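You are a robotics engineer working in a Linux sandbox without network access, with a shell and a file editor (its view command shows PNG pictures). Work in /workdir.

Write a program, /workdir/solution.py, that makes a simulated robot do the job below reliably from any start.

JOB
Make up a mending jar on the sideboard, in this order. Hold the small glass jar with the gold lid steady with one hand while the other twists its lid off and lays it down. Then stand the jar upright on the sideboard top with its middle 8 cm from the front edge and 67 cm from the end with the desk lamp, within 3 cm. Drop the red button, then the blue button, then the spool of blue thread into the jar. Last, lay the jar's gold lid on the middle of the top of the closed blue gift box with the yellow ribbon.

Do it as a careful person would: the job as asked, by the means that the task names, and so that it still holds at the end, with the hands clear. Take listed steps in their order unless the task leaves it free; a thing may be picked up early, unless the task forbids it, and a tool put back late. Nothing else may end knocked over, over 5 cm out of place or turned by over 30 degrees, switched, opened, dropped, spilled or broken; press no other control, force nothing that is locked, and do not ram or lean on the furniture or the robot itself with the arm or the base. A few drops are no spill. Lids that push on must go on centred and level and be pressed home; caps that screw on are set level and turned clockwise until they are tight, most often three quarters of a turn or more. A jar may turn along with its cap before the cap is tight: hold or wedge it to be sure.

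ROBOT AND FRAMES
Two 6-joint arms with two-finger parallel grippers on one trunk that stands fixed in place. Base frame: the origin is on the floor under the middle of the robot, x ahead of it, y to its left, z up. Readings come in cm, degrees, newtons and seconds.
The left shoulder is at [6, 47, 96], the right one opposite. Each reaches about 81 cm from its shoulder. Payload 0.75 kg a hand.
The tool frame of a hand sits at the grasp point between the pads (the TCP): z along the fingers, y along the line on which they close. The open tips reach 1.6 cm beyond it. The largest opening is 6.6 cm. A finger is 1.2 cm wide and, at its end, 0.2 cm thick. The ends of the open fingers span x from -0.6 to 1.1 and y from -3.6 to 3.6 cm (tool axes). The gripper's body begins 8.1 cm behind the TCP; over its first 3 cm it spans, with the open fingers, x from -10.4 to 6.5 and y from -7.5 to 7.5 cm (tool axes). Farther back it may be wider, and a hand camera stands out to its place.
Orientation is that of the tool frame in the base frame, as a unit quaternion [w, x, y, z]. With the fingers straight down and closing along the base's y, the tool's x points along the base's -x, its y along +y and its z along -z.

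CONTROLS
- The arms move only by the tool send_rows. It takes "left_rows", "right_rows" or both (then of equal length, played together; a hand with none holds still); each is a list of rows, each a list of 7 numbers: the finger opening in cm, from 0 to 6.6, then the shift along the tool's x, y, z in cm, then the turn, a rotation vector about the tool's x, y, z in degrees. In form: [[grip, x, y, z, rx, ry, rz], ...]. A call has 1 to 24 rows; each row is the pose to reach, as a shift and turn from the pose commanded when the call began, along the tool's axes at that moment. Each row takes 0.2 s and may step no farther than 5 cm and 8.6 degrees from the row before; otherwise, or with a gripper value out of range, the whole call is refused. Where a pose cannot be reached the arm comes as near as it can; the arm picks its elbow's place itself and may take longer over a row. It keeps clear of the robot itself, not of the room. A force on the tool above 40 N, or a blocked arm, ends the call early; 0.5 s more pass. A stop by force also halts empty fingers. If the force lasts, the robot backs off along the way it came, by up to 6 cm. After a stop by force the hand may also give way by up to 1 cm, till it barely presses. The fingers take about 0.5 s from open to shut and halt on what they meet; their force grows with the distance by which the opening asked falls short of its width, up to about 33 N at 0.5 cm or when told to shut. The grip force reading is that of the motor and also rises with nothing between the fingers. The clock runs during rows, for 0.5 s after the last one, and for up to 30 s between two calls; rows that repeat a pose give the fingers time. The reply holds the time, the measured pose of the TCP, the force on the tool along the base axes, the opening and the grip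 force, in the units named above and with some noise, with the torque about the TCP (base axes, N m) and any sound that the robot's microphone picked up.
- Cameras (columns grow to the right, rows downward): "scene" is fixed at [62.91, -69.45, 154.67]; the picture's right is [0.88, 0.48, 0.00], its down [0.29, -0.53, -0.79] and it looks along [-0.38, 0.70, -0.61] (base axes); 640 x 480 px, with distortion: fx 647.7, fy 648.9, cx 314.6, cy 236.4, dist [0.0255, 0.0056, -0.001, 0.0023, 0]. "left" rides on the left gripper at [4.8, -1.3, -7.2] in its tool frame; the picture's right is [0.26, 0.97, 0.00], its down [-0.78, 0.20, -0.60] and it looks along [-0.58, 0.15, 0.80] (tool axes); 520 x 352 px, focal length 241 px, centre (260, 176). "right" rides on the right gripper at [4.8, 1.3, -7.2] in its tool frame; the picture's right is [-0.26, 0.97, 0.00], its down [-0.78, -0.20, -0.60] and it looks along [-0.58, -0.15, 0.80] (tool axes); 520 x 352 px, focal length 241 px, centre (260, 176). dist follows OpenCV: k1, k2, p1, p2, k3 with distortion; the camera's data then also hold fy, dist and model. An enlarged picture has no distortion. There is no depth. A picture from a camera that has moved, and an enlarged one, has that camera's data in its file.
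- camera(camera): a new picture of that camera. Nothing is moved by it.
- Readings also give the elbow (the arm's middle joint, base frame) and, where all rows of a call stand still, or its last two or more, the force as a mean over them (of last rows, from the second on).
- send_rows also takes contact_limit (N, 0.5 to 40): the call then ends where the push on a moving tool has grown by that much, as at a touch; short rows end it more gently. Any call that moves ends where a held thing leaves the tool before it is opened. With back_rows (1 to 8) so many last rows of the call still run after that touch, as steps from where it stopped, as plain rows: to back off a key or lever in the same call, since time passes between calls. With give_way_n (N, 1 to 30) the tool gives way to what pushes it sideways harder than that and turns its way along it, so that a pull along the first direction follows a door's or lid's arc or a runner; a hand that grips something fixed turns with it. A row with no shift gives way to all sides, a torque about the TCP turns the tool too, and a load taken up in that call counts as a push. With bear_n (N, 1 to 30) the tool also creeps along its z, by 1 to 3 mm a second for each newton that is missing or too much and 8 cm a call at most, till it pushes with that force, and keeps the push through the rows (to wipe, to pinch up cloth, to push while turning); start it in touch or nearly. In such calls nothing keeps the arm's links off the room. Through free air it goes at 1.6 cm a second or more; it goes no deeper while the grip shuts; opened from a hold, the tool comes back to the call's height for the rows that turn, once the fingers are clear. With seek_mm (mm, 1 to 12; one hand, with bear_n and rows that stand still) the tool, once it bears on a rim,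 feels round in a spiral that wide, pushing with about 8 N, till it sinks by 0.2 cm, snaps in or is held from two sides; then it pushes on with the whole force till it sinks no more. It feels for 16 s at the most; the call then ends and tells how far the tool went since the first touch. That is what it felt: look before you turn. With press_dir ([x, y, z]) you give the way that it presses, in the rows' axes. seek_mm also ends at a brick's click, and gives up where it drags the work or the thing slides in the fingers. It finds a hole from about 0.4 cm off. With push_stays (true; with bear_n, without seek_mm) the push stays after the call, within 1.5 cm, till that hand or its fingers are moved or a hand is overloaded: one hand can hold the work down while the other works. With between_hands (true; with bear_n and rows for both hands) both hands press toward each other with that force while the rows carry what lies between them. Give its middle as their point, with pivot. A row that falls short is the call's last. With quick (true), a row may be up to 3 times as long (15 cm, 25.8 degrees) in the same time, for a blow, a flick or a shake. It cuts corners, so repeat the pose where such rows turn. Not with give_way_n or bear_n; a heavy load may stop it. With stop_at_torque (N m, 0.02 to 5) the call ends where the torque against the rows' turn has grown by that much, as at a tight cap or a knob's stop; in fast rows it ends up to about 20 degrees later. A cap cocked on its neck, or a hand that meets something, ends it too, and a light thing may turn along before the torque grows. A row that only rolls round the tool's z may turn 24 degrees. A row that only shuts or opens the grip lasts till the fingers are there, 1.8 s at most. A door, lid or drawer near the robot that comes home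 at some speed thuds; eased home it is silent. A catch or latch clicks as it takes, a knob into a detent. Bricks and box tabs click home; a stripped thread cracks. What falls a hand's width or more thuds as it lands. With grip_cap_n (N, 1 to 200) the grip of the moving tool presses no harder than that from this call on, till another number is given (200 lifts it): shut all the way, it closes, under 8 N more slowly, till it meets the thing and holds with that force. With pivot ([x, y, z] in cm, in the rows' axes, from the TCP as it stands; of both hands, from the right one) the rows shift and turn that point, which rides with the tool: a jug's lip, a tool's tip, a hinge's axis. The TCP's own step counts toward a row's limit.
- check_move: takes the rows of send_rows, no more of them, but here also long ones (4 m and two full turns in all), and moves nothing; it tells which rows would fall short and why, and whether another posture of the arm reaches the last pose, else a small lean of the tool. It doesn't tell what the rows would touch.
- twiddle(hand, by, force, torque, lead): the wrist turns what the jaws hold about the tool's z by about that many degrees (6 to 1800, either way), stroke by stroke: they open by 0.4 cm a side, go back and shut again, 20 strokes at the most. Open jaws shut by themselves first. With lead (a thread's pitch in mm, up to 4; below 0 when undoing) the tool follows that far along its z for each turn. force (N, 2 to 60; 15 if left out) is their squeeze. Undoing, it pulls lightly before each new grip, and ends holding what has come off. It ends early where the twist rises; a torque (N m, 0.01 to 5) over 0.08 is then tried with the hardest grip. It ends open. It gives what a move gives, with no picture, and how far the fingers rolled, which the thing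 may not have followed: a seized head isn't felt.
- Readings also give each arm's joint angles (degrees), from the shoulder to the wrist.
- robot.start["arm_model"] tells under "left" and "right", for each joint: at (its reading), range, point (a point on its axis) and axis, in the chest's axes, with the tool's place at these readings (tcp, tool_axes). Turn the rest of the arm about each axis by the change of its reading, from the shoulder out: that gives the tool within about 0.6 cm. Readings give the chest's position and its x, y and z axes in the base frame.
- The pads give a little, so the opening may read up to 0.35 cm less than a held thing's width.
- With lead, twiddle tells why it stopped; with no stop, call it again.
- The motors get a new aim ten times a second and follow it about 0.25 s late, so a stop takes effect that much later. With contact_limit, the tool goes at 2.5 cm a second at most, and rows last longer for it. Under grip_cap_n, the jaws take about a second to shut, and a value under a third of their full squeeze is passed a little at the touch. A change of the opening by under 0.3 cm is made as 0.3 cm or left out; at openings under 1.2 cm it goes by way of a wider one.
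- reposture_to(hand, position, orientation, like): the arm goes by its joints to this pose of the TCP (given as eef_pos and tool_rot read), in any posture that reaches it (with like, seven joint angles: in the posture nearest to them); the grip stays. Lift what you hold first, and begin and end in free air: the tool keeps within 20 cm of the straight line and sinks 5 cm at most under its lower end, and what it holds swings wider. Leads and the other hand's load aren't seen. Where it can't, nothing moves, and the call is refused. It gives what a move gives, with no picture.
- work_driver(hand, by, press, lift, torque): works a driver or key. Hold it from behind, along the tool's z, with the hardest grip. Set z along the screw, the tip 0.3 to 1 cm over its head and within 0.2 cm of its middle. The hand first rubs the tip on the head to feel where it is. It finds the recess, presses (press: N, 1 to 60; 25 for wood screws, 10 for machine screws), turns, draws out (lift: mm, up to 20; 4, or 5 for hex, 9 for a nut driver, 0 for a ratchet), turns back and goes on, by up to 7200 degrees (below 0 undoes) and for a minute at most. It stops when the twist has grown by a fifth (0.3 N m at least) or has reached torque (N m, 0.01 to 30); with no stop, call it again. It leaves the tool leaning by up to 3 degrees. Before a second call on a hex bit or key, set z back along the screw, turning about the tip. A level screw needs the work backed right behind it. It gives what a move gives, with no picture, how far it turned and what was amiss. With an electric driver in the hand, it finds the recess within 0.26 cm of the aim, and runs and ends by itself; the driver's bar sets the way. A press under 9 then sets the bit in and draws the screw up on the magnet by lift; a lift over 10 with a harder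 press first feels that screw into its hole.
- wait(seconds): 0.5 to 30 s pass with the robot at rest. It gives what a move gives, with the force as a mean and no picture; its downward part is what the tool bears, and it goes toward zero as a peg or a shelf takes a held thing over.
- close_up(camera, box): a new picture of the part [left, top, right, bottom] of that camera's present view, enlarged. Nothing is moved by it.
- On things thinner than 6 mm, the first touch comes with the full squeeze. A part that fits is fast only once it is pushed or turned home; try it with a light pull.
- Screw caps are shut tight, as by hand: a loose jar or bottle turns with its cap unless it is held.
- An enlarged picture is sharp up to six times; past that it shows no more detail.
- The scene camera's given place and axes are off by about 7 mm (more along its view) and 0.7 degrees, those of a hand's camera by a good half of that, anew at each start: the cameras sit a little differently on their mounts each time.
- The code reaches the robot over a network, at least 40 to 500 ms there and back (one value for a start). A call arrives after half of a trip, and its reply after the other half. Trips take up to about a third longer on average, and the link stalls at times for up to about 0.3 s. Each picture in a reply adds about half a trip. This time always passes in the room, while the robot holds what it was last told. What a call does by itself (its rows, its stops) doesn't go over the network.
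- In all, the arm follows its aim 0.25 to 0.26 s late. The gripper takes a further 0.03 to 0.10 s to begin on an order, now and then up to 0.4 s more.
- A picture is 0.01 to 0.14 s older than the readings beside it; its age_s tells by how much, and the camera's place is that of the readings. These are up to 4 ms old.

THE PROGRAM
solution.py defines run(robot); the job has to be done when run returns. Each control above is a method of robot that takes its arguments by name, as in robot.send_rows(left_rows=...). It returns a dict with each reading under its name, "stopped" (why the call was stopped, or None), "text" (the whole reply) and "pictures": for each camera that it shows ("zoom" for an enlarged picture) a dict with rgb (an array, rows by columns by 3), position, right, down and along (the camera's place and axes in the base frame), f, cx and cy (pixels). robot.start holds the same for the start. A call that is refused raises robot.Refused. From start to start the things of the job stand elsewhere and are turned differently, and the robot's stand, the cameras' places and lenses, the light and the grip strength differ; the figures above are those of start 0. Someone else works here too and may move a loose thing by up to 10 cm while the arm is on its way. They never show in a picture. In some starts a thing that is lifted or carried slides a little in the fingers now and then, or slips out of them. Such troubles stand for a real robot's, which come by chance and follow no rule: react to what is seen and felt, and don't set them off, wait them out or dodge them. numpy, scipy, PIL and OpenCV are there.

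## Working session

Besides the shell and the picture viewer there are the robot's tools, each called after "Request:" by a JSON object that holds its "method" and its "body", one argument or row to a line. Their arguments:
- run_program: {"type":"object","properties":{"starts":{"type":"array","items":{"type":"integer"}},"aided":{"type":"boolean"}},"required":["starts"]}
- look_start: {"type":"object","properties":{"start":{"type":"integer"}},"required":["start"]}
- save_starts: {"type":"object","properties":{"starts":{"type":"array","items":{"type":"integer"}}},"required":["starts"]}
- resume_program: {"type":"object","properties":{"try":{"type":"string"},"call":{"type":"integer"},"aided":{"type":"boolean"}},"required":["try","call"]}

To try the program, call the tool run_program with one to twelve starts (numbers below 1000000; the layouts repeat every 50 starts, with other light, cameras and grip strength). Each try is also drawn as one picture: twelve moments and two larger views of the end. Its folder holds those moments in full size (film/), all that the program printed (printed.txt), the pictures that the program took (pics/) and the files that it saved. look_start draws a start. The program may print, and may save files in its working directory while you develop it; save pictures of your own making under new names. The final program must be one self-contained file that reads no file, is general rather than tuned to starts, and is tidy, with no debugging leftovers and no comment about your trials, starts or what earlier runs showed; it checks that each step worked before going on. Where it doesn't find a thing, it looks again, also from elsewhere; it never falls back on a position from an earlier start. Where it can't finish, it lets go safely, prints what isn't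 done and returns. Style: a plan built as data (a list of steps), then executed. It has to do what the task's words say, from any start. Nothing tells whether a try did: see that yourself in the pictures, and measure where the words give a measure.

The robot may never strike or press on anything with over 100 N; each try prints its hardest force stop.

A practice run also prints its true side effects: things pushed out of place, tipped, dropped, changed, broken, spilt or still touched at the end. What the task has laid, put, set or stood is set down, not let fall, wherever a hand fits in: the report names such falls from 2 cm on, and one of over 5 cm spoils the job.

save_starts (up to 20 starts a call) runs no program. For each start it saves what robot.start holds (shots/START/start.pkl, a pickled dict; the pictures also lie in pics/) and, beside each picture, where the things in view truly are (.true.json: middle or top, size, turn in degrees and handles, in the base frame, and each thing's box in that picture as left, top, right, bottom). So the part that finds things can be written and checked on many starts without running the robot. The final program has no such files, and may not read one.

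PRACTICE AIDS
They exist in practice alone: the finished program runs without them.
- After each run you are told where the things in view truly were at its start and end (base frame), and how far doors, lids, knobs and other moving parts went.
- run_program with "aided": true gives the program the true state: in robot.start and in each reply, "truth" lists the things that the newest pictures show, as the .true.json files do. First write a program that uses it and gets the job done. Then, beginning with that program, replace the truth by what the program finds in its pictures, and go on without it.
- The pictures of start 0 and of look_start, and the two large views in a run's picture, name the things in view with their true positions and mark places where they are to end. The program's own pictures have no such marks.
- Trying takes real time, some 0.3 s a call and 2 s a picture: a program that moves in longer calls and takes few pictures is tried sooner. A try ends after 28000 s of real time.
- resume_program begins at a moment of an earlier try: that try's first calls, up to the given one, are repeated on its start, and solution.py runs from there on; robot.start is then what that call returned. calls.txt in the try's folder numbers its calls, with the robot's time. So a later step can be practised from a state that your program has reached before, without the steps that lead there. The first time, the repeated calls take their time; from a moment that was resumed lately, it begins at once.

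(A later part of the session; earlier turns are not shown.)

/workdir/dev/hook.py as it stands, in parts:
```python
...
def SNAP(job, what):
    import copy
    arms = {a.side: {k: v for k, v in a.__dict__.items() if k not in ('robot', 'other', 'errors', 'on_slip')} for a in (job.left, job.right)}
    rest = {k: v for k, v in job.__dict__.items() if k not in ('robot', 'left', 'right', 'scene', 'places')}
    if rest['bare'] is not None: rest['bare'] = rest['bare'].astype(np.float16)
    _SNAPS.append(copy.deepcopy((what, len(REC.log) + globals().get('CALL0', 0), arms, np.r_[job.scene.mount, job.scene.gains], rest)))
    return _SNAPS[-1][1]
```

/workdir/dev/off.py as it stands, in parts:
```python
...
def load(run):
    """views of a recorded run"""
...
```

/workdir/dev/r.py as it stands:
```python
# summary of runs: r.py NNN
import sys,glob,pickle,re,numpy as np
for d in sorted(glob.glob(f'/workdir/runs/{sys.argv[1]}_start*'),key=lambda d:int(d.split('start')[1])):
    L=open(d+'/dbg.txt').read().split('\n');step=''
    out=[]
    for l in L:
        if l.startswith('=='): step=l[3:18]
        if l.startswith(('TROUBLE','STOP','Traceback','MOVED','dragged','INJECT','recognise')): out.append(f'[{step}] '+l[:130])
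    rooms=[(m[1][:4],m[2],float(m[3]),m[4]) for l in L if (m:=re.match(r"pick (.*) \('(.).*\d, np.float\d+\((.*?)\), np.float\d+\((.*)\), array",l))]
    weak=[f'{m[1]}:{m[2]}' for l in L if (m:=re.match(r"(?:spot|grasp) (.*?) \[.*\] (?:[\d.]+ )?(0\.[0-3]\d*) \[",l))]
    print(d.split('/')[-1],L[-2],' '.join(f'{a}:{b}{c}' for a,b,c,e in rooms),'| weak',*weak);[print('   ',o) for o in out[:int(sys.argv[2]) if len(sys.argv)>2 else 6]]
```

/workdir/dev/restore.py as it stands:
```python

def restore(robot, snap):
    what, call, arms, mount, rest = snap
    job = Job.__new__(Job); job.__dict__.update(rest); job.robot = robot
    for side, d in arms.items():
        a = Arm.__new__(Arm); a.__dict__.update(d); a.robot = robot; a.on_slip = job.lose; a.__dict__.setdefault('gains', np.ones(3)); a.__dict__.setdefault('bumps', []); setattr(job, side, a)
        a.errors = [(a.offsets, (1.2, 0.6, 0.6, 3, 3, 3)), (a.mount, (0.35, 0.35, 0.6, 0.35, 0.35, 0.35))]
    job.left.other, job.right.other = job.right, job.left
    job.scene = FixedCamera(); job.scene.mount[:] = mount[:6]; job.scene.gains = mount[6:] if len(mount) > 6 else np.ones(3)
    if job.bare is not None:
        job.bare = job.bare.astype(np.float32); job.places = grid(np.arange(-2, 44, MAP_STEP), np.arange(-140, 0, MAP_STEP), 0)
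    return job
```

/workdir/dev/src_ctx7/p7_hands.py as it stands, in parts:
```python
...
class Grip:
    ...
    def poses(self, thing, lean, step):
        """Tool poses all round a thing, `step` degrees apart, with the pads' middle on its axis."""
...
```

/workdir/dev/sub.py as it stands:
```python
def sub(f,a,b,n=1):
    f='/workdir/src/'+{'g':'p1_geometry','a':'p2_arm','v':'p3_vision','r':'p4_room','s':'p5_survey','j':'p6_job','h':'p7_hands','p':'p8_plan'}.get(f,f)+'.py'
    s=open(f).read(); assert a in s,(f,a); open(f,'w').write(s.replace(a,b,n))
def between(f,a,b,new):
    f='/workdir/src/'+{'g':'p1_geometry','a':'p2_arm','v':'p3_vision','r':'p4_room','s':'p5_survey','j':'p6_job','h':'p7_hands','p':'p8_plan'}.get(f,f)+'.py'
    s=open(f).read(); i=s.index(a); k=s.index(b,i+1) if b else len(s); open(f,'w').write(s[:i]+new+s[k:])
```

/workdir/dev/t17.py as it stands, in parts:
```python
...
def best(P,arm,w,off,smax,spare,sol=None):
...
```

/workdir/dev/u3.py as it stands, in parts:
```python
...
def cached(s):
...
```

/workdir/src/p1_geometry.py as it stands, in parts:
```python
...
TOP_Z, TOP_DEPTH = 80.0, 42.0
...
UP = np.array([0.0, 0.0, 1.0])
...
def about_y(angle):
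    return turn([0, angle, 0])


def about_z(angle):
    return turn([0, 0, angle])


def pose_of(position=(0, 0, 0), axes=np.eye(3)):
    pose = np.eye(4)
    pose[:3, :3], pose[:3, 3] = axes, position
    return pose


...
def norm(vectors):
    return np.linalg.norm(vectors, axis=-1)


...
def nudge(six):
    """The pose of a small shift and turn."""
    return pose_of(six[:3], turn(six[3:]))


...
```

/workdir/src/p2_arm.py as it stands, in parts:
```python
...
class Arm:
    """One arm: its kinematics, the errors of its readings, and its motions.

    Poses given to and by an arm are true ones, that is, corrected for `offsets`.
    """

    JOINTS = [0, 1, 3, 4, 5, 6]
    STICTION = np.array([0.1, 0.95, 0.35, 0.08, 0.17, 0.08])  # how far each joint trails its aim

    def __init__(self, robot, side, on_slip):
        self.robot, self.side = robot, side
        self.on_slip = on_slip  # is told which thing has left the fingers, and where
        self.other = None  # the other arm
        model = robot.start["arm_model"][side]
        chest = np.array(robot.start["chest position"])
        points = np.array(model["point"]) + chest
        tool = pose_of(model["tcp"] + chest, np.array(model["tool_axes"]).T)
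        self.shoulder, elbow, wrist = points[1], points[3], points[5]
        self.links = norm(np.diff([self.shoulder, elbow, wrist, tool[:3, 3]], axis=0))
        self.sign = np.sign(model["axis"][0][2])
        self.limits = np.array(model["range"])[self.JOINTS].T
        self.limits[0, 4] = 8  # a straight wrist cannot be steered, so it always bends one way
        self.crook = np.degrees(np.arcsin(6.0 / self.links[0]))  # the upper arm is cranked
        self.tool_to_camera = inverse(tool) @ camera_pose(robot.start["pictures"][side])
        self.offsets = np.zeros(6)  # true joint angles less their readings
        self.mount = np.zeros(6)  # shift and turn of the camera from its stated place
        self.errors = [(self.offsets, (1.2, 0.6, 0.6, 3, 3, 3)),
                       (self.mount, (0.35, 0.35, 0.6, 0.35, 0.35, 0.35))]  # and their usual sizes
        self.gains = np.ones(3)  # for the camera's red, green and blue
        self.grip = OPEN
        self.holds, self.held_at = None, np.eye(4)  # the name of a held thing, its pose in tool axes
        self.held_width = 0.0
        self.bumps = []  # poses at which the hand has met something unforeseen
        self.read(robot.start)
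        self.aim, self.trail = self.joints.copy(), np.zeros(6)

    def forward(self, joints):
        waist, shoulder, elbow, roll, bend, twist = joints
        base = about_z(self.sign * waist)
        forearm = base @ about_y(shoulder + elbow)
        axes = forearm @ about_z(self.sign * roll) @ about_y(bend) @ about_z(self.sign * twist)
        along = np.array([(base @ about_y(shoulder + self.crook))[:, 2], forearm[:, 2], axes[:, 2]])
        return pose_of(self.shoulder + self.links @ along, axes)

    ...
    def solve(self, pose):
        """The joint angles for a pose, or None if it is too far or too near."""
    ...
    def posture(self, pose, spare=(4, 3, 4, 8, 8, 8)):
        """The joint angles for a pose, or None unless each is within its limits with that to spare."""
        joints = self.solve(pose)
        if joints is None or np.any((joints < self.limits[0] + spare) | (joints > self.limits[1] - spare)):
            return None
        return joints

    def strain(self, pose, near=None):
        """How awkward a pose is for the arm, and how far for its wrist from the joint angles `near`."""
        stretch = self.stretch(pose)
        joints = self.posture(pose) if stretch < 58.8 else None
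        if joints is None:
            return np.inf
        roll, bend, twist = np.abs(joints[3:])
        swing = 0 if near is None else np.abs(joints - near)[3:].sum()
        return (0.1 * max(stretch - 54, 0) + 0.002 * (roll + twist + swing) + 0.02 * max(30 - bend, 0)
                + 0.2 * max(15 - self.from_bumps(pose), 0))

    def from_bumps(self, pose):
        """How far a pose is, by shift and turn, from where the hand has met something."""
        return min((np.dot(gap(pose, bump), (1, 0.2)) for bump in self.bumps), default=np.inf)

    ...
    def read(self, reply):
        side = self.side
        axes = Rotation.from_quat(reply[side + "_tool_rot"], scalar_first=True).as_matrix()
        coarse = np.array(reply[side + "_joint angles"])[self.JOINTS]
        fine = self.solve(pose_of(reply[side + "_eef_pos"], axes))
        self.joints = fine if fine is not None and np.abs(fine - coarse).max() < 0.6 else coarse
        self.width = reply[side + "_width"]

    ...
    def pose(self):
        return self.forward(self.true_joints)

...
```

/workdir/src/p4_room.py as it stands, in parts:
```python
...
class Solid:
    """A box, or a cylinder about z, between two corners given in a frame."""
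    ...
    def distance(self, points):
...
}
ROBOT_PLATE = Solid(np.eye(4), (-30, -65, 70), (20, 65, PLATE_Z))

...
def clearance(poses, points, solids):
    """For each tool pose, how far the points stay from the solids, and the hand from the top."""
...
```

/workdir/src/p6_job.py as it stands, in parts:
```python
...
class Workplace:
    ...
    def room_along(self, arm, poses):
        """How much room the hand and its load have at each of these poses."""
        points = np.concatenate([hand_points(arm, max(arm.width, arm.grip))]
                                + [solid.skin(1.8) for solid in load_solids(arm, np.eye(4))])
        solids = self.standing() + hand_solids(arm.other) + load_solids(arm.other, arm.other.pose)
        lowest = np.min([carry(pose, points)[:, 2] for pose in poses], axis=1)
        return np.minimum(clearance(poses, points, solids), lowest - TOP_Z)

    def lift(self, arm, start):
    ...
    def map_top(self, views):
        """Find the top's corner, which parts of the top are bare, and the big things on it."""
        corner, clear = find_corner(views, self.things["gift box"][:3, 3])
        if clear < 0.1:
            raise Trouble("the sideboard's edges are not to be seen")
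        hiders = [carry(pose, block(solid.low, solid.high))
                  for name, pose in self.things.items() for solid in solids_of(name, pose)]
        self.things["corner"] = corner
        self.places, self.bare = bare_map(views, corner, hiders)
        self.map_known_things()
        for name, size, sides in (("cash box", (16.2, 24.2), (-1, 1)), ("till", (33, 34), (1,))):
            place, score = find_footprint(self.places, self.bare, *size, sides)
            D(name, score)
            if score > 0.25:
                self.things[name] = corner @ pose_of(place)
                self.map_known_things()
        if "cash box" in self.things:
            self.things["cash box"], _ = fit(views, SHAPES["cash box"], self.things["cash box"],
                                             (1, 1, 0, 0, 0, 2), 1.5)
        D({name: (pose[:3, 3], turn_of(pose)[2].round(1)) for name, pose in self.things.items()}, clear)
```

```bash
cd /workdir; python3 dev/r.py 046 3 | cut -c1-170; grep -v settle runs/046_start213/dbg.txt | sed 's/np.float64//g;s/array//g' | cut -c1-175 | sed -n '/drop the red/,/drop the blue/p' | head -24; grep -n "STOP" runs/046_start213/dbg.txt | cut -c1-60; ls runs/046_start213/film; grep -A6 '"desk lamp"' shots/13/pics/000_scene.true.json | tr -d '\n ' | cut -c1-400
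```

```text
046_start201 cpu 49 calls 327 blue:r1.4 clos:l1.5 jar:r1.5 red :r1.7 blue:l2.0 spoo:r3.3 lid:r1.8 lid:l1.6 | weak
046_start205 cpu 42 calls 290 red :r1.5 clos:l1.6 jar:r1.3 red :r1.6 blue:r2.1 spoo:r1.6 lid:r1.7 | weak
046_start207 cpu 44 calls 321 blue:r2.1 clos:l1.6 clos:l1.5 jar:r1.3 red :r1.7 blue:l1.8 spoo:r3.3 lid:r1.9 | weak
    [hold the jar st] TROUBLE the closed jar has slid in the fingers 90
046_start208 cpu 48 calls 292 red :r1.6 clos:l1.6 jar:r1.2 red :l1.9 blue:r1.7 spoo:r1.6 lid:r1.6 | weak
046_start213 cpu 48 calls 276 clos:l1.6 jar:r1.6 red :l1.7 red :l1.7 blue:r1.8 spoo:r2.8 lid:r1.9 | weak red button:0.34
    [drop the red bu] STOP 150 send_rows stopped in row 3 (left hand): the force on the tool passed its limit at 40 N (the readings are from after the s
    [drop the red bu] TROUBLE the left hand was stopped on its way 151
046_start216 cpu 51 calls 335 red :r1.9 clos:l1.6 jar:r1.3 red :r1.8 blue:r3.5 blue:r2.5 spoo:r1.6 lid:r1.6 lid:l1.7 | weak
    [drop the blue b] MOVED spool [43.98 -7.75 80.  ] [38.12 -4.3  80.  ] [([44.0, -8.0], 80.0, 0)]
    [drop the blue b] TROUBLE the spool has been moved 202
046_start219 cpu 46 calls 333 blue:r1.7 clos:l1.8 jar:r1.1 red :r1.5 blue:r3.4 spoo:l2.3 lid:r1.8 lid:l1.7 | weak
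046_start221 cpu 46 calls 279 clos:l1.6 jar:r1.5 red :l1.9 blue:r1.3 spoo:r2.2 lid:r1.8 lid:l1.6 | weak
046_start222 cpu 41 calls 313 clos:l1.5 jar:r1.2 red :l0.9 blue:r1.9 spoo:l3.1 lid:r2.8 lid:l1.8 | weak
== drop the red button into the jar 124
touch plan ('left', ([-0.24, -0.63, -0.74]), (1.6027653336038685), (0.7444370492267773)) -inf
travel right [ 16.34 -32.26 113.99] 1 0.9 2.6 [ 55. -31. 104.  -0. 108.   0.]
travel left [52.09  8.64 87.35] 69 -0.5 1.1 [  27.   55.   47.   42.   78. -151.]
spot red button [50.89  4.13 80.  ] [0.07 0.1  0.  ] 0.48 [([51.2, 3.9], 80.0, 0), ([36.1, -13.2], 80.0, 0)]
spot red button [51.03  4.18 80.  ] [0.13 0.04 0.  ] 0.34 [([51.2, 3.9], 80.0, 0), ([36.1, -13.2], 80.0, 0)]
   touch 0.35 [ 0.   -0.1  -0.12]
   touch 0.75 [ 0.09 -0.12 -0.17]
wiped [ 1.15  1.2  -0.  ] [3.66 5.7  0.  ]
wiped [ 3.27  4.58 -0.05] [3.66 5.7  0.  ]
wiped [ 3.66  5.18 -0.06] [3.66 5.7  0.  ]
spot red button [55.22 12.92 80.  ] [0.21 2.7  0.  ] 0.52 [([55.6, 12.8], 80.0, 0), ([36.1, -13.2], 80.0, 0)]
pick red button ('left', ([55.24, 13.19, 81.74]), (36.0), 4.4, (1.7), (0.93), ([0.05, 0.59, 0.81]))
travel left [55.6  17.29 87.4 ] 41 -0.3 0.5 [ 20.  44.  64.  38.  66. -90.]
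STOP 150 send_rows stopped in row 3 (left hand): the force on the tool passed its limit at 40 N (the readings are from after the stop); the commanded pose is now the measured 
TROUBLE the left hand was stopped on its way 151
== drop the red button into the jar 151
pick red button ('left', ([55.24, 13.19, 81.74]), (36.0), 4.4, (1.7), (0.93), ([0.05, 0.59, 0.81]))
travel left [55.6  17.29 87.4 ] 41 -0.1 0.5 [ 20.  44.  64.  38.  66. -90.]
spot red button [55.2  13.18 80.  ] [-0.01  0.26  0.  ] 0.72 [([55.6, 12.8], 80.0, 0), ([36.1, -13.2], 80.0, 0)]
spot red button [55.23 13.27 80.  ] [0.03 0.09 0.  ] 0.48 [([55.6, 12.8], 80.0, 0), ([36.1, -13.2], 80.0, 0)]
   touch 0.35 [ 0.06 -0.09  0.03]
width 2.65 [ 0.11 -0.16  0.03]
lift [0. 0. 2.] [0. 0. 0. 0.]
101:STOP 150 send_rows stopped in row 3 (left hand): the for
00_0s.png
01_22s.png
02_49s.png
03_73s.png
04_112s.png
05_140s.png
06_176s.png
07_213s.png
08_251s.png
09_310s.png
10_370s.png
11_417s.png
```

View /workdir/runs/046_start213/film.png

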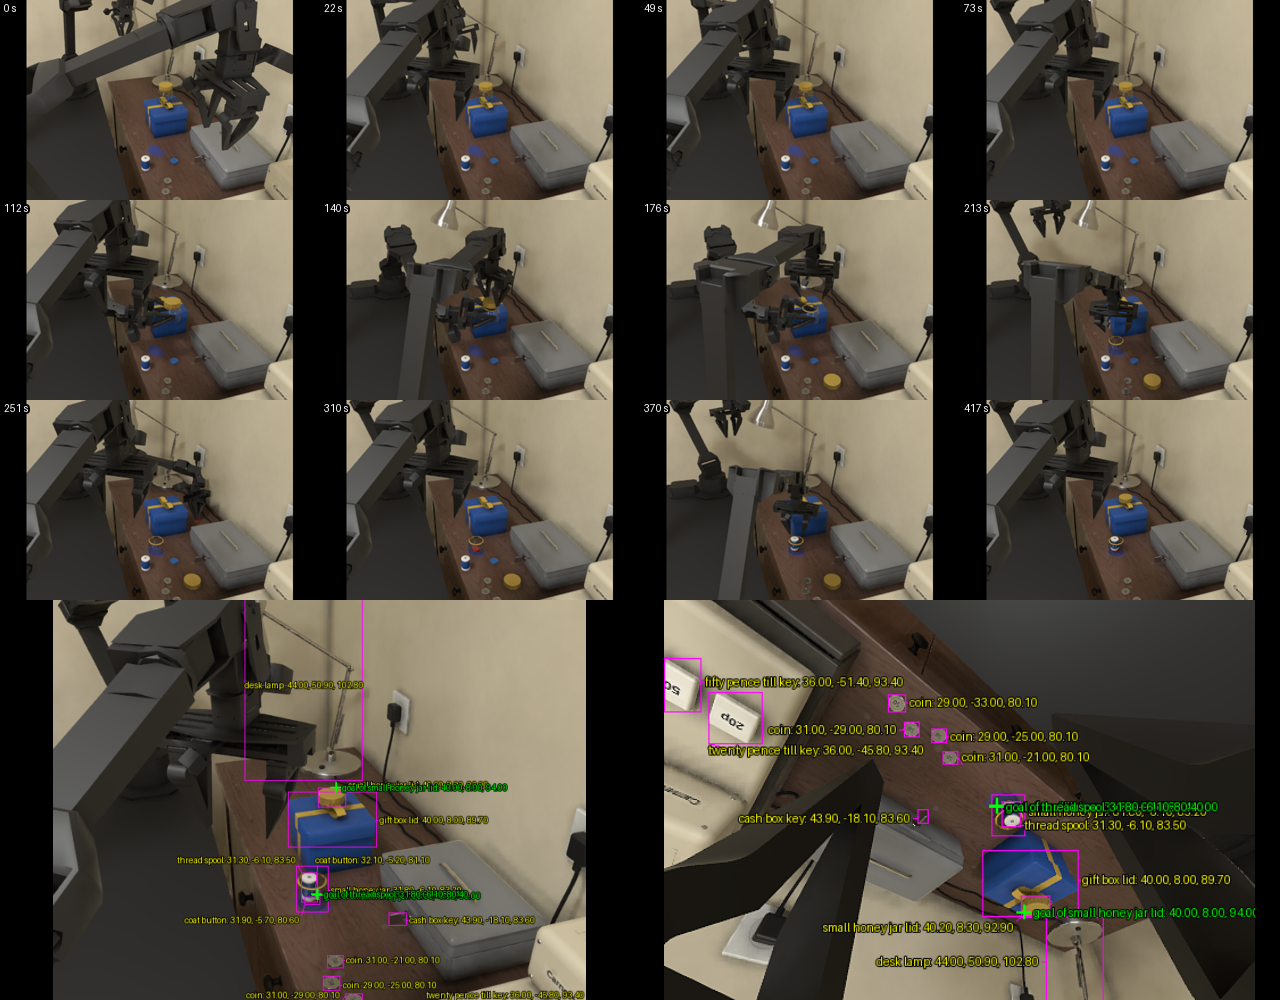

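```bash
cd /workdir; python3 - <<'E'
import json,glob,pickle,numpy as np
n=0
for f in sorted(glob.glob('shots/*/pics/*.true.json')):
    T=json.load(open(f))['things'];J=[t for t in T if t['name']=='gift box']
    for t in T:
        if t['name']=='desk lamp' and J and n<4: print(f,t,J[0]['centre']);n+=1
# lamp displacement seen in runs
for d in sorted(glob.glob('runs/0[2-4]*_start*/rec.pkl')):
    pass
E
cat > /tmp/t.py <<'E'
__name__='x';exec(open('/workdir/dev/u3.py').read())
ims=[]
for s in (228,200,209):
    job,views,st=cached(s);J=job.things['gift box'][:3,3]
    print(s,J,views[3].pose[:3,3]-J)
    ims.append(views[3].rgb[:300,200:600,::-1])
job,views,st=cached(213)
ims2=[cv2.resize(v.rgb[...,::-1],(400,270)) for v in (views[0],views[4],views[5])]
cv2.imwrite('/workdir/dev/m1.png',np.vstack([np.hstack(ims),np.hstack(ims2)]))
E
python3 /tmp/t.py
```

```text
228 [50.29 17.44 80.  ] [ -1.94 -99.24  67.1 ]
200 [49.1  13.65 80.  ] [ -1.18 -94.16  66.87]
209 [40.26 17.81 80.  ] [-59.86   4.55  77.88]
```

View /workdir/dev/m1.png

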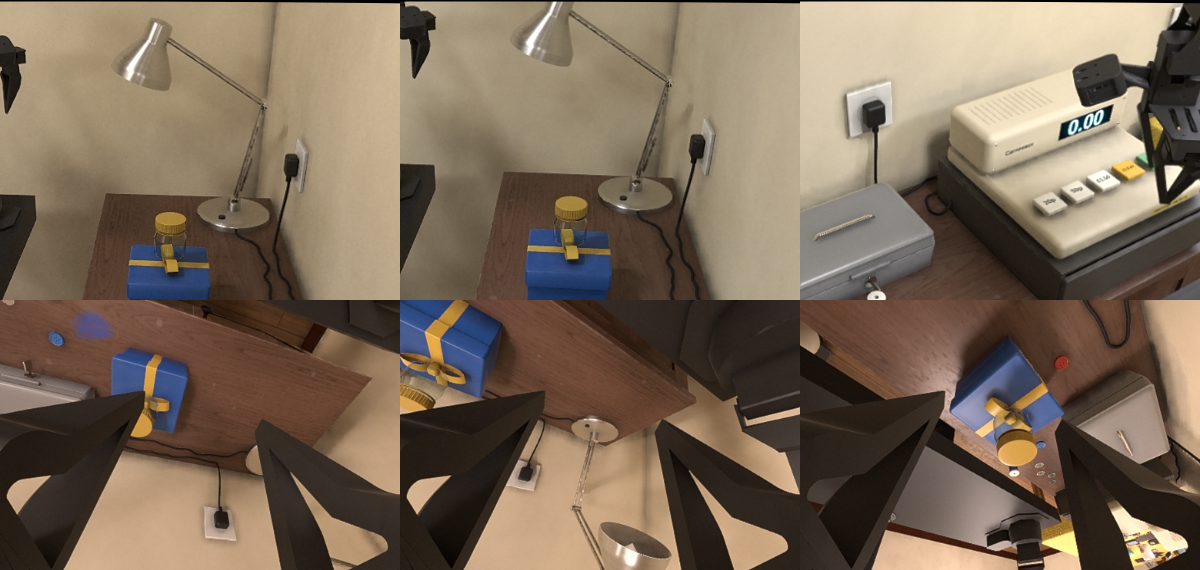

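```bash
cd /workdir; cat > /tmp/t.py <<'E'
__name__='x';exec(open('/workdir/dev/u3.py').read())
job,views,st=cached(228);J=job.things['gift box'][:3,3];v=views[3];C=job.things['corner'][:3,3]
for n,u in dict(rimL=(311,68),rimR=(371,86),rimC=(341,77),top=(361,20),neckL=(348,40),neckR=(368,45),elbow=(465,105),base=(434,212),baseL=(398,212),baseR=(471,215)).items():
    d=v.pose[:3,:3]@np.r_[(np.array(u)-v.centre)/v.focal,1];p=v.pose[:3,3]+d*(J[1]+41-v.pose[1,3])/d[1];print(n,p-J,p-C)
def links(arm,j):
    w,s,e=j[:3];base=about_z(arm.sign*w);up=base@about_y(s);fore=base@about_y(s+e)
    knee=arm.shoulder+up@[0,0,30.0];elbow=knee+up@[6,0,0];wrist=elbow+fore@[0,0,30]
    f=np.linspace(0,1,16)[:,None]
    return np.concatenate([arm.shoulder+f*(knee-arm.shoulder),knee+f[::5]*(elbow-knee),elbow+f*(wrist-elbow)])
out=[]
for d in sorted(glob.glob('/workdir/runs/0[234]*_start*')):
    if not os.path.exists(d+'/snaps.pkl') or int(os.path.basename(d)[:3])<24: continue
    sn=pickle.load(open(d+'/snaps.pkl','rb'))
    if len(sn)<3 or sn[0][1]: continue
    job=restore(None,sn[-1]);st,log=pickle.load(open(d+'/rec.pkl','rb'));a=job.left;J=job.things['gift box'][:3,3]
    shade=J+(-8.5,41,34);best=(99,0,0);aim=None
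    a.read(st);aim=a.forward(a.joints)
    for i,(n,kw,r) in enumerate(log):
        if 'left_rows' in kw:
            rows=np.array(kw['left_rows'])[:,1:]
            for row in rows:
                j=a.solve(aim@nudge(row))
                if j is None: continue
                P=links(a,j+a.offsets);dd=norm(P-shade).min()
                if dd<best[0]: best=(dd,i+1,P[norm(P-shade).argmin()]-J,j[:3])
            aim=aim@nudge(rows[-1])
            if 'commanded pose is now' in r['text']: a.read(r);aim=a.forward(a.joints)
    out.append((best[0],os.path.basename(d),J[:2].round(),*best[1:]))
for o in sorted(out,key=lambda o:o[0])[:16]: print(round(o[0],1),*o[1:])
E
python3 /tmp/t.py
```

```text
rimL [-13.07  41.    34.72] [  2.44 -11.38  34.72]
rimR [-0.06 41.   30.93] [ 15.46 -11.38  30.93]
rimC [-6.59 41.   32.83] [  8.93 -11.38  32.83]
top [-2.55 41.   44.68] [ 12.96 -11.38  44.68]
neckL [-5.19 41.   40.63] [ 10.33 -11.38  40.63]
neckR [-0.96 41.   39.62] [ 14.56 -11.38  39.62]
elbow [20.46 41.   26.95] [ 35.98 -11.38  26.95]
base [15.73 41.    1.07] [ 31.24 -11.38   1.07]
baseL [ 7.27 41.    0.86] [ 22.78 -11.38   0.86]
baseR [24.42 41.    0.5 ] [ 39.94 -11.38   0.5 ]
9.5 030_start113 [40.  8.] 143 [-10.62  31.75  33.78] [17.02 49.51 53.14]
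10.0 046_start213 [40.  8.] 152 [-10.81  31.3   34.87] [17.95 40.35 52.82]
10.5 040_start163 [40.  8.] 150 [-11.43  31.02  35.08] [19.2  42.99 49.86]
10.5 030_start114 [45. 13.] 281 [-13.8   32.2   31.73] [ 2.85 53.79 52.76]
11.2 040_start164 [45. 13.] 177 [-13.12  31.26  30.81] [ 4.63 52.34 57.23]
11.3 044_start214 [45. 13.] 153 [-13.52  31.37  30.96] [ 4.71 55.47 52.08]
13.1 031_start150 [49. 14.] 88 [-10.    28.15  32.08] [ 8.88 45.24 48.65]
13.1 028_start101 [45. 13.] 212 [-15.71  39.16  44.79] [-13.32 -23.24 115.29]
14.7 040_start175 [50. 13.] 81 [-14.39  27.93  30.97] [ 12.67  23.37 105.87]
14.7 040_start173 [46. 13.] 44 [-13.65  27.47  31.56] [ 14.45  18.21 115.25]
14.8 027_start111 [45. 13.] 44 [-13.66  27.35  31.51] [ 15.24  17.92 116.45]
14.9 044_start223 [45. 13.] 45 [-14.33  27.48  31.89] [ 14.78  16.75 116.99]
15.1 024_start75 [50. 13.] 44 [-14.39  27.48  30.68] [ 13.58  23.86 105.84]
15.2 026_start75 [50. 13.] 115 [-14.34  27.4   30.48] [ 13.65  24.14 106.01]
15.3 030_start119 [50. 13.] 76 [-14.56  27.35  30.71] [ 12.09  23.39 106.74]
15.3 030_start106 [49. 13.] 45 [-14.69  27.22  31.39] [ 13.74  21.58 108.07]
```

```bash
cd /workdir; cat > dev/u9.py <<'E'
__name__='x';exec(open('/workdir/dev/u3.py').read())
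def links(arm,j):
    w,s,e=j[:3];base=about_z(arm.sign*w);up=base@about_y(s);fore=base@about_y(s+e)
    knee=arm.shoulder+up@[0,0,30.0];elbow=knee+up@[6,0,0];wrist=elbow+fore@[0,0,30]
    f=np.linspace(0,1,16)[:,None]
    return np.concatenate([arm.shoulder+f*(knee-arm.shoulder),knee+f[::5]*(elbow-knee),elbow+f*(wrist-elbow)])
def scan(d):
    sn=pickle.load(open(d+'/snaps.pkl','rb'))
    job=restore(None,sn[-1]);st,log=pickle.load(open(d+'/rec.pkl','rb'));a=job.left
    J=np.array([t['centre'] for t in st['truth'] if t['name']=='gift box'][0])*[1,1,0]+80*UP
    shade=Solid(pose_of(J+(-6.6,41,32.8),about_y(17)),(-6.8,-6.8,0),(6.8,6.8,4),round=True)
    neck=Solid(pose_of(J+(-6.6,41,32.8),about_y(17)),(-4,-4,0),(4,4,12.5),round=True)
    a.read(st);aim=a.forward(a.joints);out=[];lamp=[]
    for i,(n,kw,r) in enumerate(log):
        for t in r.get('truth') or []:
            if t['name']=='desk lamp': lamp.append((i+1,(np.array(t['centre'][:2])-J[:2]).round(1).tolist(),t.get('turn')))
        if 'left_rows' in kw:
            rows=np.array(kw['left_rows'])[:,1:];best=(99,)
            for k,row in enumerate(rows):
                j=a.solve(aim@nudge(row))
                if j is None: continue
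                P=links(a,j+a.offsets);dd=np.minimum(shade.distance(P),neck.distance(P))
                if dd.min()<best[0]: best=(round(dd.min(),1),i+1,k,int(dd.argmin()),P[dd.argmin()]-J,j[:3].round(),r['left_force'],r['stopped'] and r['stopped'][:20])
            out.append(best);aim=aim@nudge(rows[-1])
            if 'commanded pose is now' in r['text']: a.read(r);aim=a.forward(a.joints)
    return out,lamp
if len(sys.argv)>1:
  for run in sys.argv[1:]:
    out,lamp=scan('/workdir/runs/'+run);print(run)
    for o in out:
        if o[0]<6: print('  ',*o)
    print('  ',[l for k,l in enumerate(lamp) if k==0 or l[1]!=lamp[k-1][1]],'last',lamp[-1:])
E
python3 dev/u9.py 046_start213 030_start113 040_start163 030_start114 040_start164 044_start214 028_start101 | cut -c1-200
```

```text
046_start213
   4.1 147 5 15 [-10.99  31.06  33.55] [19. 54. 47.] [28.1, -11.6, -6.7] None
   3.9 150 12 22 [-9.59 31.23 37.94] [17. 33. 52.] [-27.2, 8.4, 0.5] stopped in row 3 (le
   4.1 151 0 15 [-10.99  31.06  33.55] [19. 54. 47.] [6.2, -0.7, -2.7] None
   3.8 152 4 19 [-10.49  31.16  33.95] [18. 43. 52.] [-20.1, 8.0, -6.4] None
   4.3 153 10 19 [-10.41  30.58  33.58] [19. 43. 65.] [4.5, -1.2, 5.2] None
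   4.4 154 0 19 [-10.09  30.43  33.07] [19. 45. 64.] [-21.9, 8.2, 0.7] None
   4.7 158 0 18 [-11.15  30.45  33.93] [20. 46. 64.] [-20.4, 8.8, 3.4] None
   5.6 161 0 17 [-11.66  29.73  33.87] [22. 49. 63.] [-21.0, 9.4, 4.3] None
   5.9 166 1 18 [-11.15  29.16  33.24] [23. 47. 61.] [-2.3, -0.2, -8.2] None
   5.9 169 0 18 [-11.55  29.33  33.86] [23. 46. 60.] [2.2, -1.3, 5.6] None
   [(9, [5.1, 41.0], None), (147, [5.0, 41.2], None), (150, [4.7, 41.9], None), (152, [4.0, 42.9], None)] last [(276, [4.0, 42.9], None)]
030_start113
   5.5 140 18 15 [-11.28  29.72  33.24] [22. 54. 57.] [21.3, -11.8, -2.3] None
   5.5 141 1 15 [-11.28  29.72  33.24] [22. 54. 57.] [19.6, -11.2, -3.2] None
   4.8 142 3 15 [-11.49  30.59  33.94] [20. 53. 56.] [1.2, -1.2, -9.8] None
   3.4 143 3 17 [-10.85  31.81  33.78] [17. 50. 53.] [0.3, -1.8, -8.8] None
   3.6 146 0 18 [-9.93 31.24 32.61] [18. 49. 55.] [-25.8, 10.9, -1.4] None
   [(2, [5.1, 41.0], None), (143, [4.2, 43.0], None)] last [(185, [4.2, 43.0], None)]
040_start163
   4.5 147 4 17 [-10.44  30.47  32.62] [20. 52. 48.] [35.7, -14.3, -7.4] None
   4.3 150 4 19 [-10.47  30.68  33.7 ] [19. 43. 50.] [-23.9, 11.9, -0.4] None
   [(4, [5.1, 41.0], None), (180, [4.1, 42.7], None)] last [(271, [4.1, 42.7], None)]
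030_start114
   5.2 150 3 18 [-13.17  31.76  31.64] [ 3. 50. 59.] [-0.4, -0.9, -10.2] None
   5.4 153 0 18 [-12.81  31.57  31.  ] [ 4. 52. 59.] [-25.2, 5.0, 1.5] None
   5.7 170 3 17 [-13.19  31.3   31.21] [ 4. 55. 47.] [3.8, -1.4, -8.3] None
   5.9 173 0 17 [-13.23  30.96  31.21] [ 5. 55. 46.] [-31.0, 4.4, 0.4] None
   5.9 174 7 22 [-9.45 28.91 31.55] [ 8. 46. 52.] [-22.1, 5.2, -0.9] None
   5.1 209 4 17 [-13.34  32.    31.56] [ 3. 54. 50.] [30.7, -2.6, -5.3] None
   5.8 212 0 15 [-13.93  31.15  32.26] [ 5. 56. 49.] [-30.0, 7.3, 2.5] None
   5.6 245 3 17 [-13.38  31.33  31.54] [ 4. 54. 52.] [-2.9, -0.9, -7.3] None
   5.1 281 3 17 [-13.44  32.04  31.73] [ 3. 54. 53.] [-3.0, -0.9, -8.2] None
   5.4 284 0 17 [-13.88  31.62  32.37] [ 4. 52. 54.] [6.2, -8.0, 7.5] None
   5.3 325 3 15 [-13.87  31.9   32.27] [ 3. 56. 46.] [27.3, -2.9, -6.3] None
   5.6 328 0 17 [-13.21  31.38  31.26] [ 4. 55. 47.] [7.5, -6.3, 7.7] None
   5.4 369 3 17 [-13.45  31.59  31.69] [ 4. 54. 50.] [20.7, -1.3, -5.5] None
   5.5 372 0 17 [-13.5   31.48  31.75] [ 4. 54. 51.] [28.5, -4.0, -3.6] None
   [(9, [5.1, 41.0], None), (150, [5.0, 41.6], None), (153, [5.0, 40.9], None), (300, [5.0, 41.0], None)] last [(351, [5.0, 41.0], None)]
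040_start164
   5.7 177 3 17 [-13.92  31.31  32.41] [ 5. 52. 57.] [-2.8, -1.6, -8.4] None
   5.9 180 1 22 [-8.79 29.67 29.6 ] [ 7. 49. 60.] [-25.8, 8.2, -3.2] None
   [(9, [5.1, 41.0], None)] last [(199, [5.1, 41.0], None)]
044_start214
   5.8 153 3 15 [-14.19  31.28  32.62] [ 5. 55. 52.] [-3.1, -1.0, -6.6] None
   5.9 156 0 17 [-13.16  31.01  31.06] [ 5. 55. 53.] [27.0, -5.5, -1.9] None
   [(9, [5.1, 41.0], None)] last [(172, [5.1, 41.0], None)]
028_start101
   4.9 310 13 35 [-5.94 32.65 45.31] [ 2. -6. 98.] [-11.4, 0.2, -5.3] None
   5.4 313 0 35 [-6.12 32.66 47.3 ] [ 2. -6. 94.] [-4.7, -3.1, -8.7] stopped in row 24 (l
   [(9, [5.1, 41.0], None), (144, [3.4, 43.4], None), (313, [3.6, 44.0], None)] last [(317, [3.6, 44.0], None)]
```

```bash
cd /workdir; cat > /tmp/t.py <<'E'
import sys;sys.argv=sys.argv[:1]
exec(open('/workdir/dev/u9.py').read())
R=[]
for d in sorted(glob.glob('/workdir/runs/0[234]*_start*')):
    if not os.path.exists(d+'/snaps.pkl') or int(os.path.basename(d)[:3])<24: continue
    sn=pickle.load(open(d+'/snaps.pkl','rb'))
    if len(sn)<3 or sn[0][1]: continue
    try: out,lamp=scan(d)
    except Exception as e: print(d,e); continue
    mv=max([norm(np.array(l[1])-[5.1,41]) for l in lamp]+[0]);b=min(out,key=lambda o:o[0])
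    R.append((b[0],round(mv,1),os.path.basename(d),b[1],b[3],b[4].round(),b[5],lamp[-1][0] if lamp else None))
for r in sorted(R,key=lambda r:r[0])[:22]: print(*r)
print([r[:3] for r in R if r[1]>0.15], len(R))
E
python3 /tmp/t.py; python3 - <<'E'
import sys;sys.argv=sys.argv[:1]
exec(open('/workdir/dev/u9.py').read())
out,lamp=scan('/workdir/runs/028_start101');print([o[:2]+o[3:6] for o in out if o[1]<146 and o[0]<11],[l for l in lamp if l[0]<146])
E
```

```text
/workdir/runs/024_start75 list index out of range
/workdir/runs/024_start79 list index out of range
/workdir/runs/026_start75 list index out of range
/workdir/runs/026_start79 list index out of range
/workdir/runs/028_start112 list index out of range
/workdir/runs/030_start103 list index out of range
/workdir/runs/040_start174 list index out of range
/workdir/runs/040_start175 list index out of range
3.4 2.2 030_start113 143 17 [-11.  32.  34.] [17. 50. 53.] 185
3.8 2.2 046_start213 152 19 [-10.  31.  34.] [18. 43. 52.] 276
4.3 2.0 040_start163 150 19 [-10.  31.  34.] [19. 43. 50.] 271
4.9 3.4 028_start101 310 35 [-6. 33. 45.] [ 2. -6. 98.] 317
5.1 0.6 030_start114 209 17 [-13.  32.  32.] [ 3. 54. 50.] 351
5.7 0.0 040_start164 177 17 [-14.  31.  32.] [ 5. 52. 57.] 199
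5.8 0.0 044_start214 153 15 [-14.  31.  33.] [ 5. 55. 52.] 172
6.1 0.0 031_start150 88 25 [-9. 28. 32.] [ 9. 45. 49.] 88
8.7 0.0 040_start173 44 28 [-13.  27.  32.] [ 14.  18. 115.] 333
9.0 0.0 027_start111 44 28 [-13.  27.  32.] [ 15.  18. 116.] 11
9.0 0.0 028_start105 446 35 [-13.  32.  45.] [ 24. -14. 106.] 525
9.0 0.0 044_start223 44 28 [-13.  27.  32.] [ 15.  18. 116.] 12
9.5 0.0 030_start119 76 29 [-13.  27.  29.] [ 12.  23. 107.] 320
9.5 0.0 046_start219 78 28 [-15.  28.  30.] [ 12.  24. 106.] 82
9.6 0.0 024_start69 45 29 [-14.  27.  30.] [ 12.  22. 108.] 48
9.7 0.0 030_start106 45 29 [-14.  27.  30.] [ 14.  22. 108.] 48
9.9 0.0 024_start67 45 29 [-14.  27.  30.] [ 14.  22. 107.] 48
10.0 0.0 030_start117 46 29 [-14.  27.  30.] [ 14.  23. 107.] 49
10.2 0.0 046_start205 11 25 [-16.  30.  43.] [31. 22. 57.] 13
10.6 0.0 031_start155 10 25 [-17.  30.  44.] [31. 21. 57.] 12
10.6 0.0 032_start155 10 26 [-15.  29.  44.] [31. 21. 57.] 130
10.6 0.0 044_start227 44 29 [-13.  26.  29.] [  6.  23. 108.] 12
[(np.float64(4.9), np.float64(3.4), '028_start101'), (np.float64(3.4), np.float64(2.2), '030_start113'), (np.float64(5.1), np.float64(0.6), '030_start114'), (np.float64(4.3), np.float64(2.0), '040_start163'), (np.float64(3.8), np.float64(2.2), '046_start213')] 63
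[(np.float64(7.4), 144, 35, array([-15.9 ,  39.6 ,  44.82]), array([-14., -23., 115.]))] [(9, [5.1, 41.0], None), (10, [5.1, 41.0], None), (11, [5.1, 41.0], None), (12, [5.1, 41.0], None), (100, [5.1, 41.0], None), (101, [5.1, 41.0], None), (102, [5.1, 41.0], None), (141, [5.1, 41.0], None), (142, [5.1, 41.0], None), (143, [5.1, 41.0], None), (144, [3.4, 43.4], None), (145, [3.4, 43.4], None)]
```

```bash
cd /workdir; cat > /tmp/e.py <<'E'
import sys; sys.path.insert(0,'/workdir/dev')
from sub import *
sub('a','''    STICTION = np.array([0.1, 0.95, 0.35, 0.08, 0.17, 0.08])  # how far each joint trails its aim
''','''    STICTION = np.array([0.1, 0.95, 0.35, 0.08, 0.17, 0.08])  # how far each joint trails its aim
    GIRTH = 5.8  # how far the motors stand out from the links' middles
''')
sub('a','''        self.bumps = []  # poses''','''        self.overhead = []  # solids that hang as high as the links
        self.bumps = []  # poses''')
sub('a','''        joints = self.posture(pose) if stretch < 58.8 else None
        if joints is None:
            return np.inf
''','''        joints = self.posture(pose) if stretch < 58.8 else None
        if joints is None or (headroom := self.headroom(joints)) < 0:
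            return np.inf
''')
sub('a','''                + 0.2 * max(15 - self.from_bumps(pose), 0))
''','''                + 0.3 * max(1.5 - headroom, 0) + 0.2 * max(15 - self.from_bumps(pose), 0))

    def headroom(self, joints):
        """How much room the elbow, forearm and wrist have at these joint angles."""
        waist, shoulder, elbow = joints[:3]
        slopes = np.radians([shoulder, shoulder + self.crook, shoulder + elbow])
        knee, upper, fore = np.c_[np.sin(slopes), np.zeros(3), np.cos(slopes)] @ about_z(self.sign * waist).T
        points = np.vstack([self.links[0] * knee, self.links[0] * upper + np.arange(0, 35, 3)[:, None] * fore])
        return min((solid.distance(self.shoulder + points).min() for solid in self.overhead),
                   default=np.inf) - self.GIRTH
''')
sub('r','''ROBOT_PLATE = ''','''LAMP_SHADE = (2.4, -18.5, 31), (16.4, -4.5, 45)  # from the corner
ROBOT_PLATE = ''')
sub('j','''        self.things["corner"] = corner
''','''        self.things["corner"] = corner
        for arm in self.arms:
            arm.overhead = [Solid(corner, *LAMP_SHADE, round=True)]
''')
sub('j','''        return np.minimum(clearance(poses, points, solids), lowest - TOP_Z)
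''','''        headroom = [arm.headroom(arm.solve(pose)) for pose in poses]
        return np.min([clearance(poses, points, solids), lowest - TOP_Z, headroom], axis=0)
''')
sub('j','''"""How much room the hand and its load have at each of these poses."""''','''"""How much room the arm, the hand and its load have at each of these poses."""''')
E
python3 /tmp/e.py; cat >> dev/restore.py <<'E'
_restore0 = restore
def restore(robot, snap):
    job = _restore0(robot, snap)
    for a in job.arms: a.overhead = [Solid(job.things['corner'], *LAMP_SHADE, round=True)] if 'corner' in job.things else []
    return job
E
sed -i "s/if k not in ('robot', 'other', 'errors', 'on_slip')/if k not in ('robot', 'other', 'errors', 'on_slip', 'overhead')/" dev/hook.py
cat > dev/u10.py <<'E'
# least headroom (program's model) in runs, and the lamp's true displacement
exec(open('/workdir/dev/off.py').read())
R=[]
for d in sorted(sum((glob.glob(f'/workdir/runs/{p}*') for p in sys.argv[1:]),[])):
    if not os.path.exists(d+'/snaps.pkl'): continue
    sn=pickle.load(open(d+'/snaps.pkl','rb'))
    if len(sn)<3 or sn[0][1]: continue
    job=restore(None,sn[-1]);st,log=pickle.load(open(d+'/rec.pkl','rb'));a=job.left
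    a.read(st);aim=a.forward(a.joints);best=(99,);lamp=[]
    for i,(n,kw,r) in enumerate(log):
        lamp+=[t['centre'][:2] for t in r.get('truth') or [] if t['name']=='desk lamp']
        if 'left_rows' in kw:
            rows=np.array(kw['left_rows'])[:,1:]
            for row in rows:
                j=a.solve(aim@nudge(row))
                if j is not None: best=min(best,(round(a.headroom(j+a.offsets),1),i+1,j[:3].round().tolist()))
            aim=aim@nudge(rows[-1])
            if 'commanded pose is now' in r['text']: a.read(r);aim=a.forward(a.joints)
    R.append((*best,os.path.basename(d),round(norm(np.array(lamp)-lamp[0]).max(),1) if lamp else None))
for r in sorted(R)[:14]: print(*r)
E
python3 dev/u10.py 028 030 031 040 044 046; cat dev/mc.py
```

```text
-6.1 144 [-14.0, -23.0, 115.0] 028_start101 3.4
-2.5 143 [17.0, 50.0, 53.0] 030_start113 2.2
-2.5 150 [17.0, 33.0, 52.0] 046_start213 2.2
-2.3 150 [3.0, 50.0, 59.0] 030_start114 0.6
-1.7 150 [19.0, 43.0, 50.0] 040_start163 2.0
-1.4 177 [5.0, 52.0, 57.0] 040_start164 0.0
-1.4 292 [24.0, -13.0, 105.0] 028_start105 0.0
-0.5 153 [5.0, 55.0, 52.0] 044_start214 0.0
0.4 88 [9.0, 45.0, 49.0] 031_start150 0.0
1.7 81 [13.0, 23.0, 106.0] 040_start175 0.0
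1.8 10 [31.0, 21.0, 57.0] 031_start155 0.0
1.9 11 [31.0, 22.0, 57.0] 046_start205 0.0
2.0 44 [14.0, 18.0, 115.0] 040_start173 0.0
2.5 78 [12.0, 24.0, 106.0] 046_start219 0.0
# kinematic mock: python3 dev/mc.py first last  (random layouts)
exec(open('/workdir/dev/off.py').read())
import copy,io,contextlib
LINES=[]
def D(*a): LINES.append(a)
BASE=job_at('024_start70',42);BJ=BASE.things['gift box'][:3,3].copy()
SEEN=[layout(s) for s in STARTS]
def send(s,aims):
    s.aim=aims[-1];s.joints=s.aim-s.trail*s.STICTION-s.offsets;s.ncalls+=1
    if not s.holds: s.width=s.grip
def set_grip(s,o):
    s.grip=o;s.width=s.next_width if o==0 and s.next_width else o;s.next_width=0;return s.width
Arm.send=send;Arm.set_grip=set_grip;Arm.touch_down=lambda s,t:s.settle(t);Arm.next_width=0;Arm.ncalls=0
class Mock(Job):
    def look(s,o): return None
    def observe(s,v,n): return s.where(n)
    def notice_moves(s,*v): return []
    def check_grasp(s,v): pass
    def shows_in_jar(s,v,n): return True
    def survey(s): pass
    def close_in(s,st,n):
        r=Job.close_in(s,st,n);st.arm.next_width=st.openings[-1] if len(st.openings)>1 else 5.1*(st.openings[0]>0);return r
    def try_lid(s): s.right.move(backed(s.right.pose,1.8))
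    def pick(s,st,n): s.notes.append(f'{n[:4]}:{st.arm.side[0]}{st.room:.1f}');return Job.pick(s,st,n)
    def drag(s,st,n,sh): s.notes.append(f'DRAG:{st.arm.side[0]}{st.room:.1f}');return Job.drag(s,st,n,sh)
def make(J,rel):
    job=copy.deepcopy(BASE);job.__class__=Mock;job.notes=[]
    class RB: Refused=KeyboardInterrupt;log=[]
    job.robot=RB
    for a in job.arms:
        a.offsets[:]=0;a.aim=a.joints.copy();a.trail=np.zeros(6)
    J=np.r_[J[:2],80.]
    job.things={'gift box':pose_of(J),'closed jar':pose_of(J+BOW_H*UP),'corner':pose_of(J+(-16.1,52.7,0)),'cash box':pose_of(J+(13.1,-26,0)),'till':pose_of(J+(3,-65,0))}
    for n,p in zip(SMALL_THINGS,rel): job.things[n]=pose_of(J+(*p[:2],0))
    P=carry(job.things['corner'],job.places)-J;b=np.ones(P.shape[:2],np.float32)
    for c in ((-9,-29),(-11,-33),(-9,-37),(-11,-41)): b[norm(P[...,:2]-c)<1.3]=0
    b[(P[...,0]>17)|(P[...,0]<-16)]=0;job.bare=b
    return job
def draw_layout(seed):
    g=np.random.default_rng(seed)
    while True:
        L=SEEN[g.integers(len(SEEN))];J=L['J'];rel=[]
        for k,n in enumerate(('red','blue','spool')):
            M=SEEN[g.integers(len(SEEN))];p=(M[n]-M['J'])[:2]
            if p[0]>5: J=M['J']
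            rel.append(p+g.normal(size=2)*1.5)
        box=lambda p,lo,hi:norm(np.maximum(np.maximum(np.array(lo)-p,p-hi),0))
        if all(norm(rel[i]-rel[j])>5 for i in range(3) for j in range(i)) and all(box(p,(-7,-7),(7,7))>2.5 and box(p,(4.8,-38),(21,-13.7))>2.9+(k==2) and (k<2 or box(p,(1,-26),(5,-26))>1.8) and norm(p-(-8,-14))>4.6 and p[0]>-15 and min(norm(p-c) for c in ((-9,-29),(-11,-33),(-9,-37)))>3 for k,p in enumerate(rel)): return J,rel
def trial(J,rel,tag=''):
    job=make(J,rel);t=time.time();out=io.StringIO();LINES.clear()
    global ATTEMPTS;ATTEMPTS=2
    with contextlib.redirect_stdout(out): execute(job,PLAN[1:])
    msg=list(dict.fromkeys(l for l in out.getvalue().split('\n') if l and not l.startswith('Not done')))
    print(tag,'FAIL' if 'Not done' in out.getvalue() else 'ok',J[:2].astype(int),np.round(rel,1).tolist(),' '.join(job.notes),f'{time.time()-t:.0f}s',*msg,flush=True)
    return job
if __name__=='__main__' and len(sys.argv)>2:
    for seed in range(int(sys.argv[1]),int(sys.argv[2])): trial(*draw_layout(seed),seed)
```

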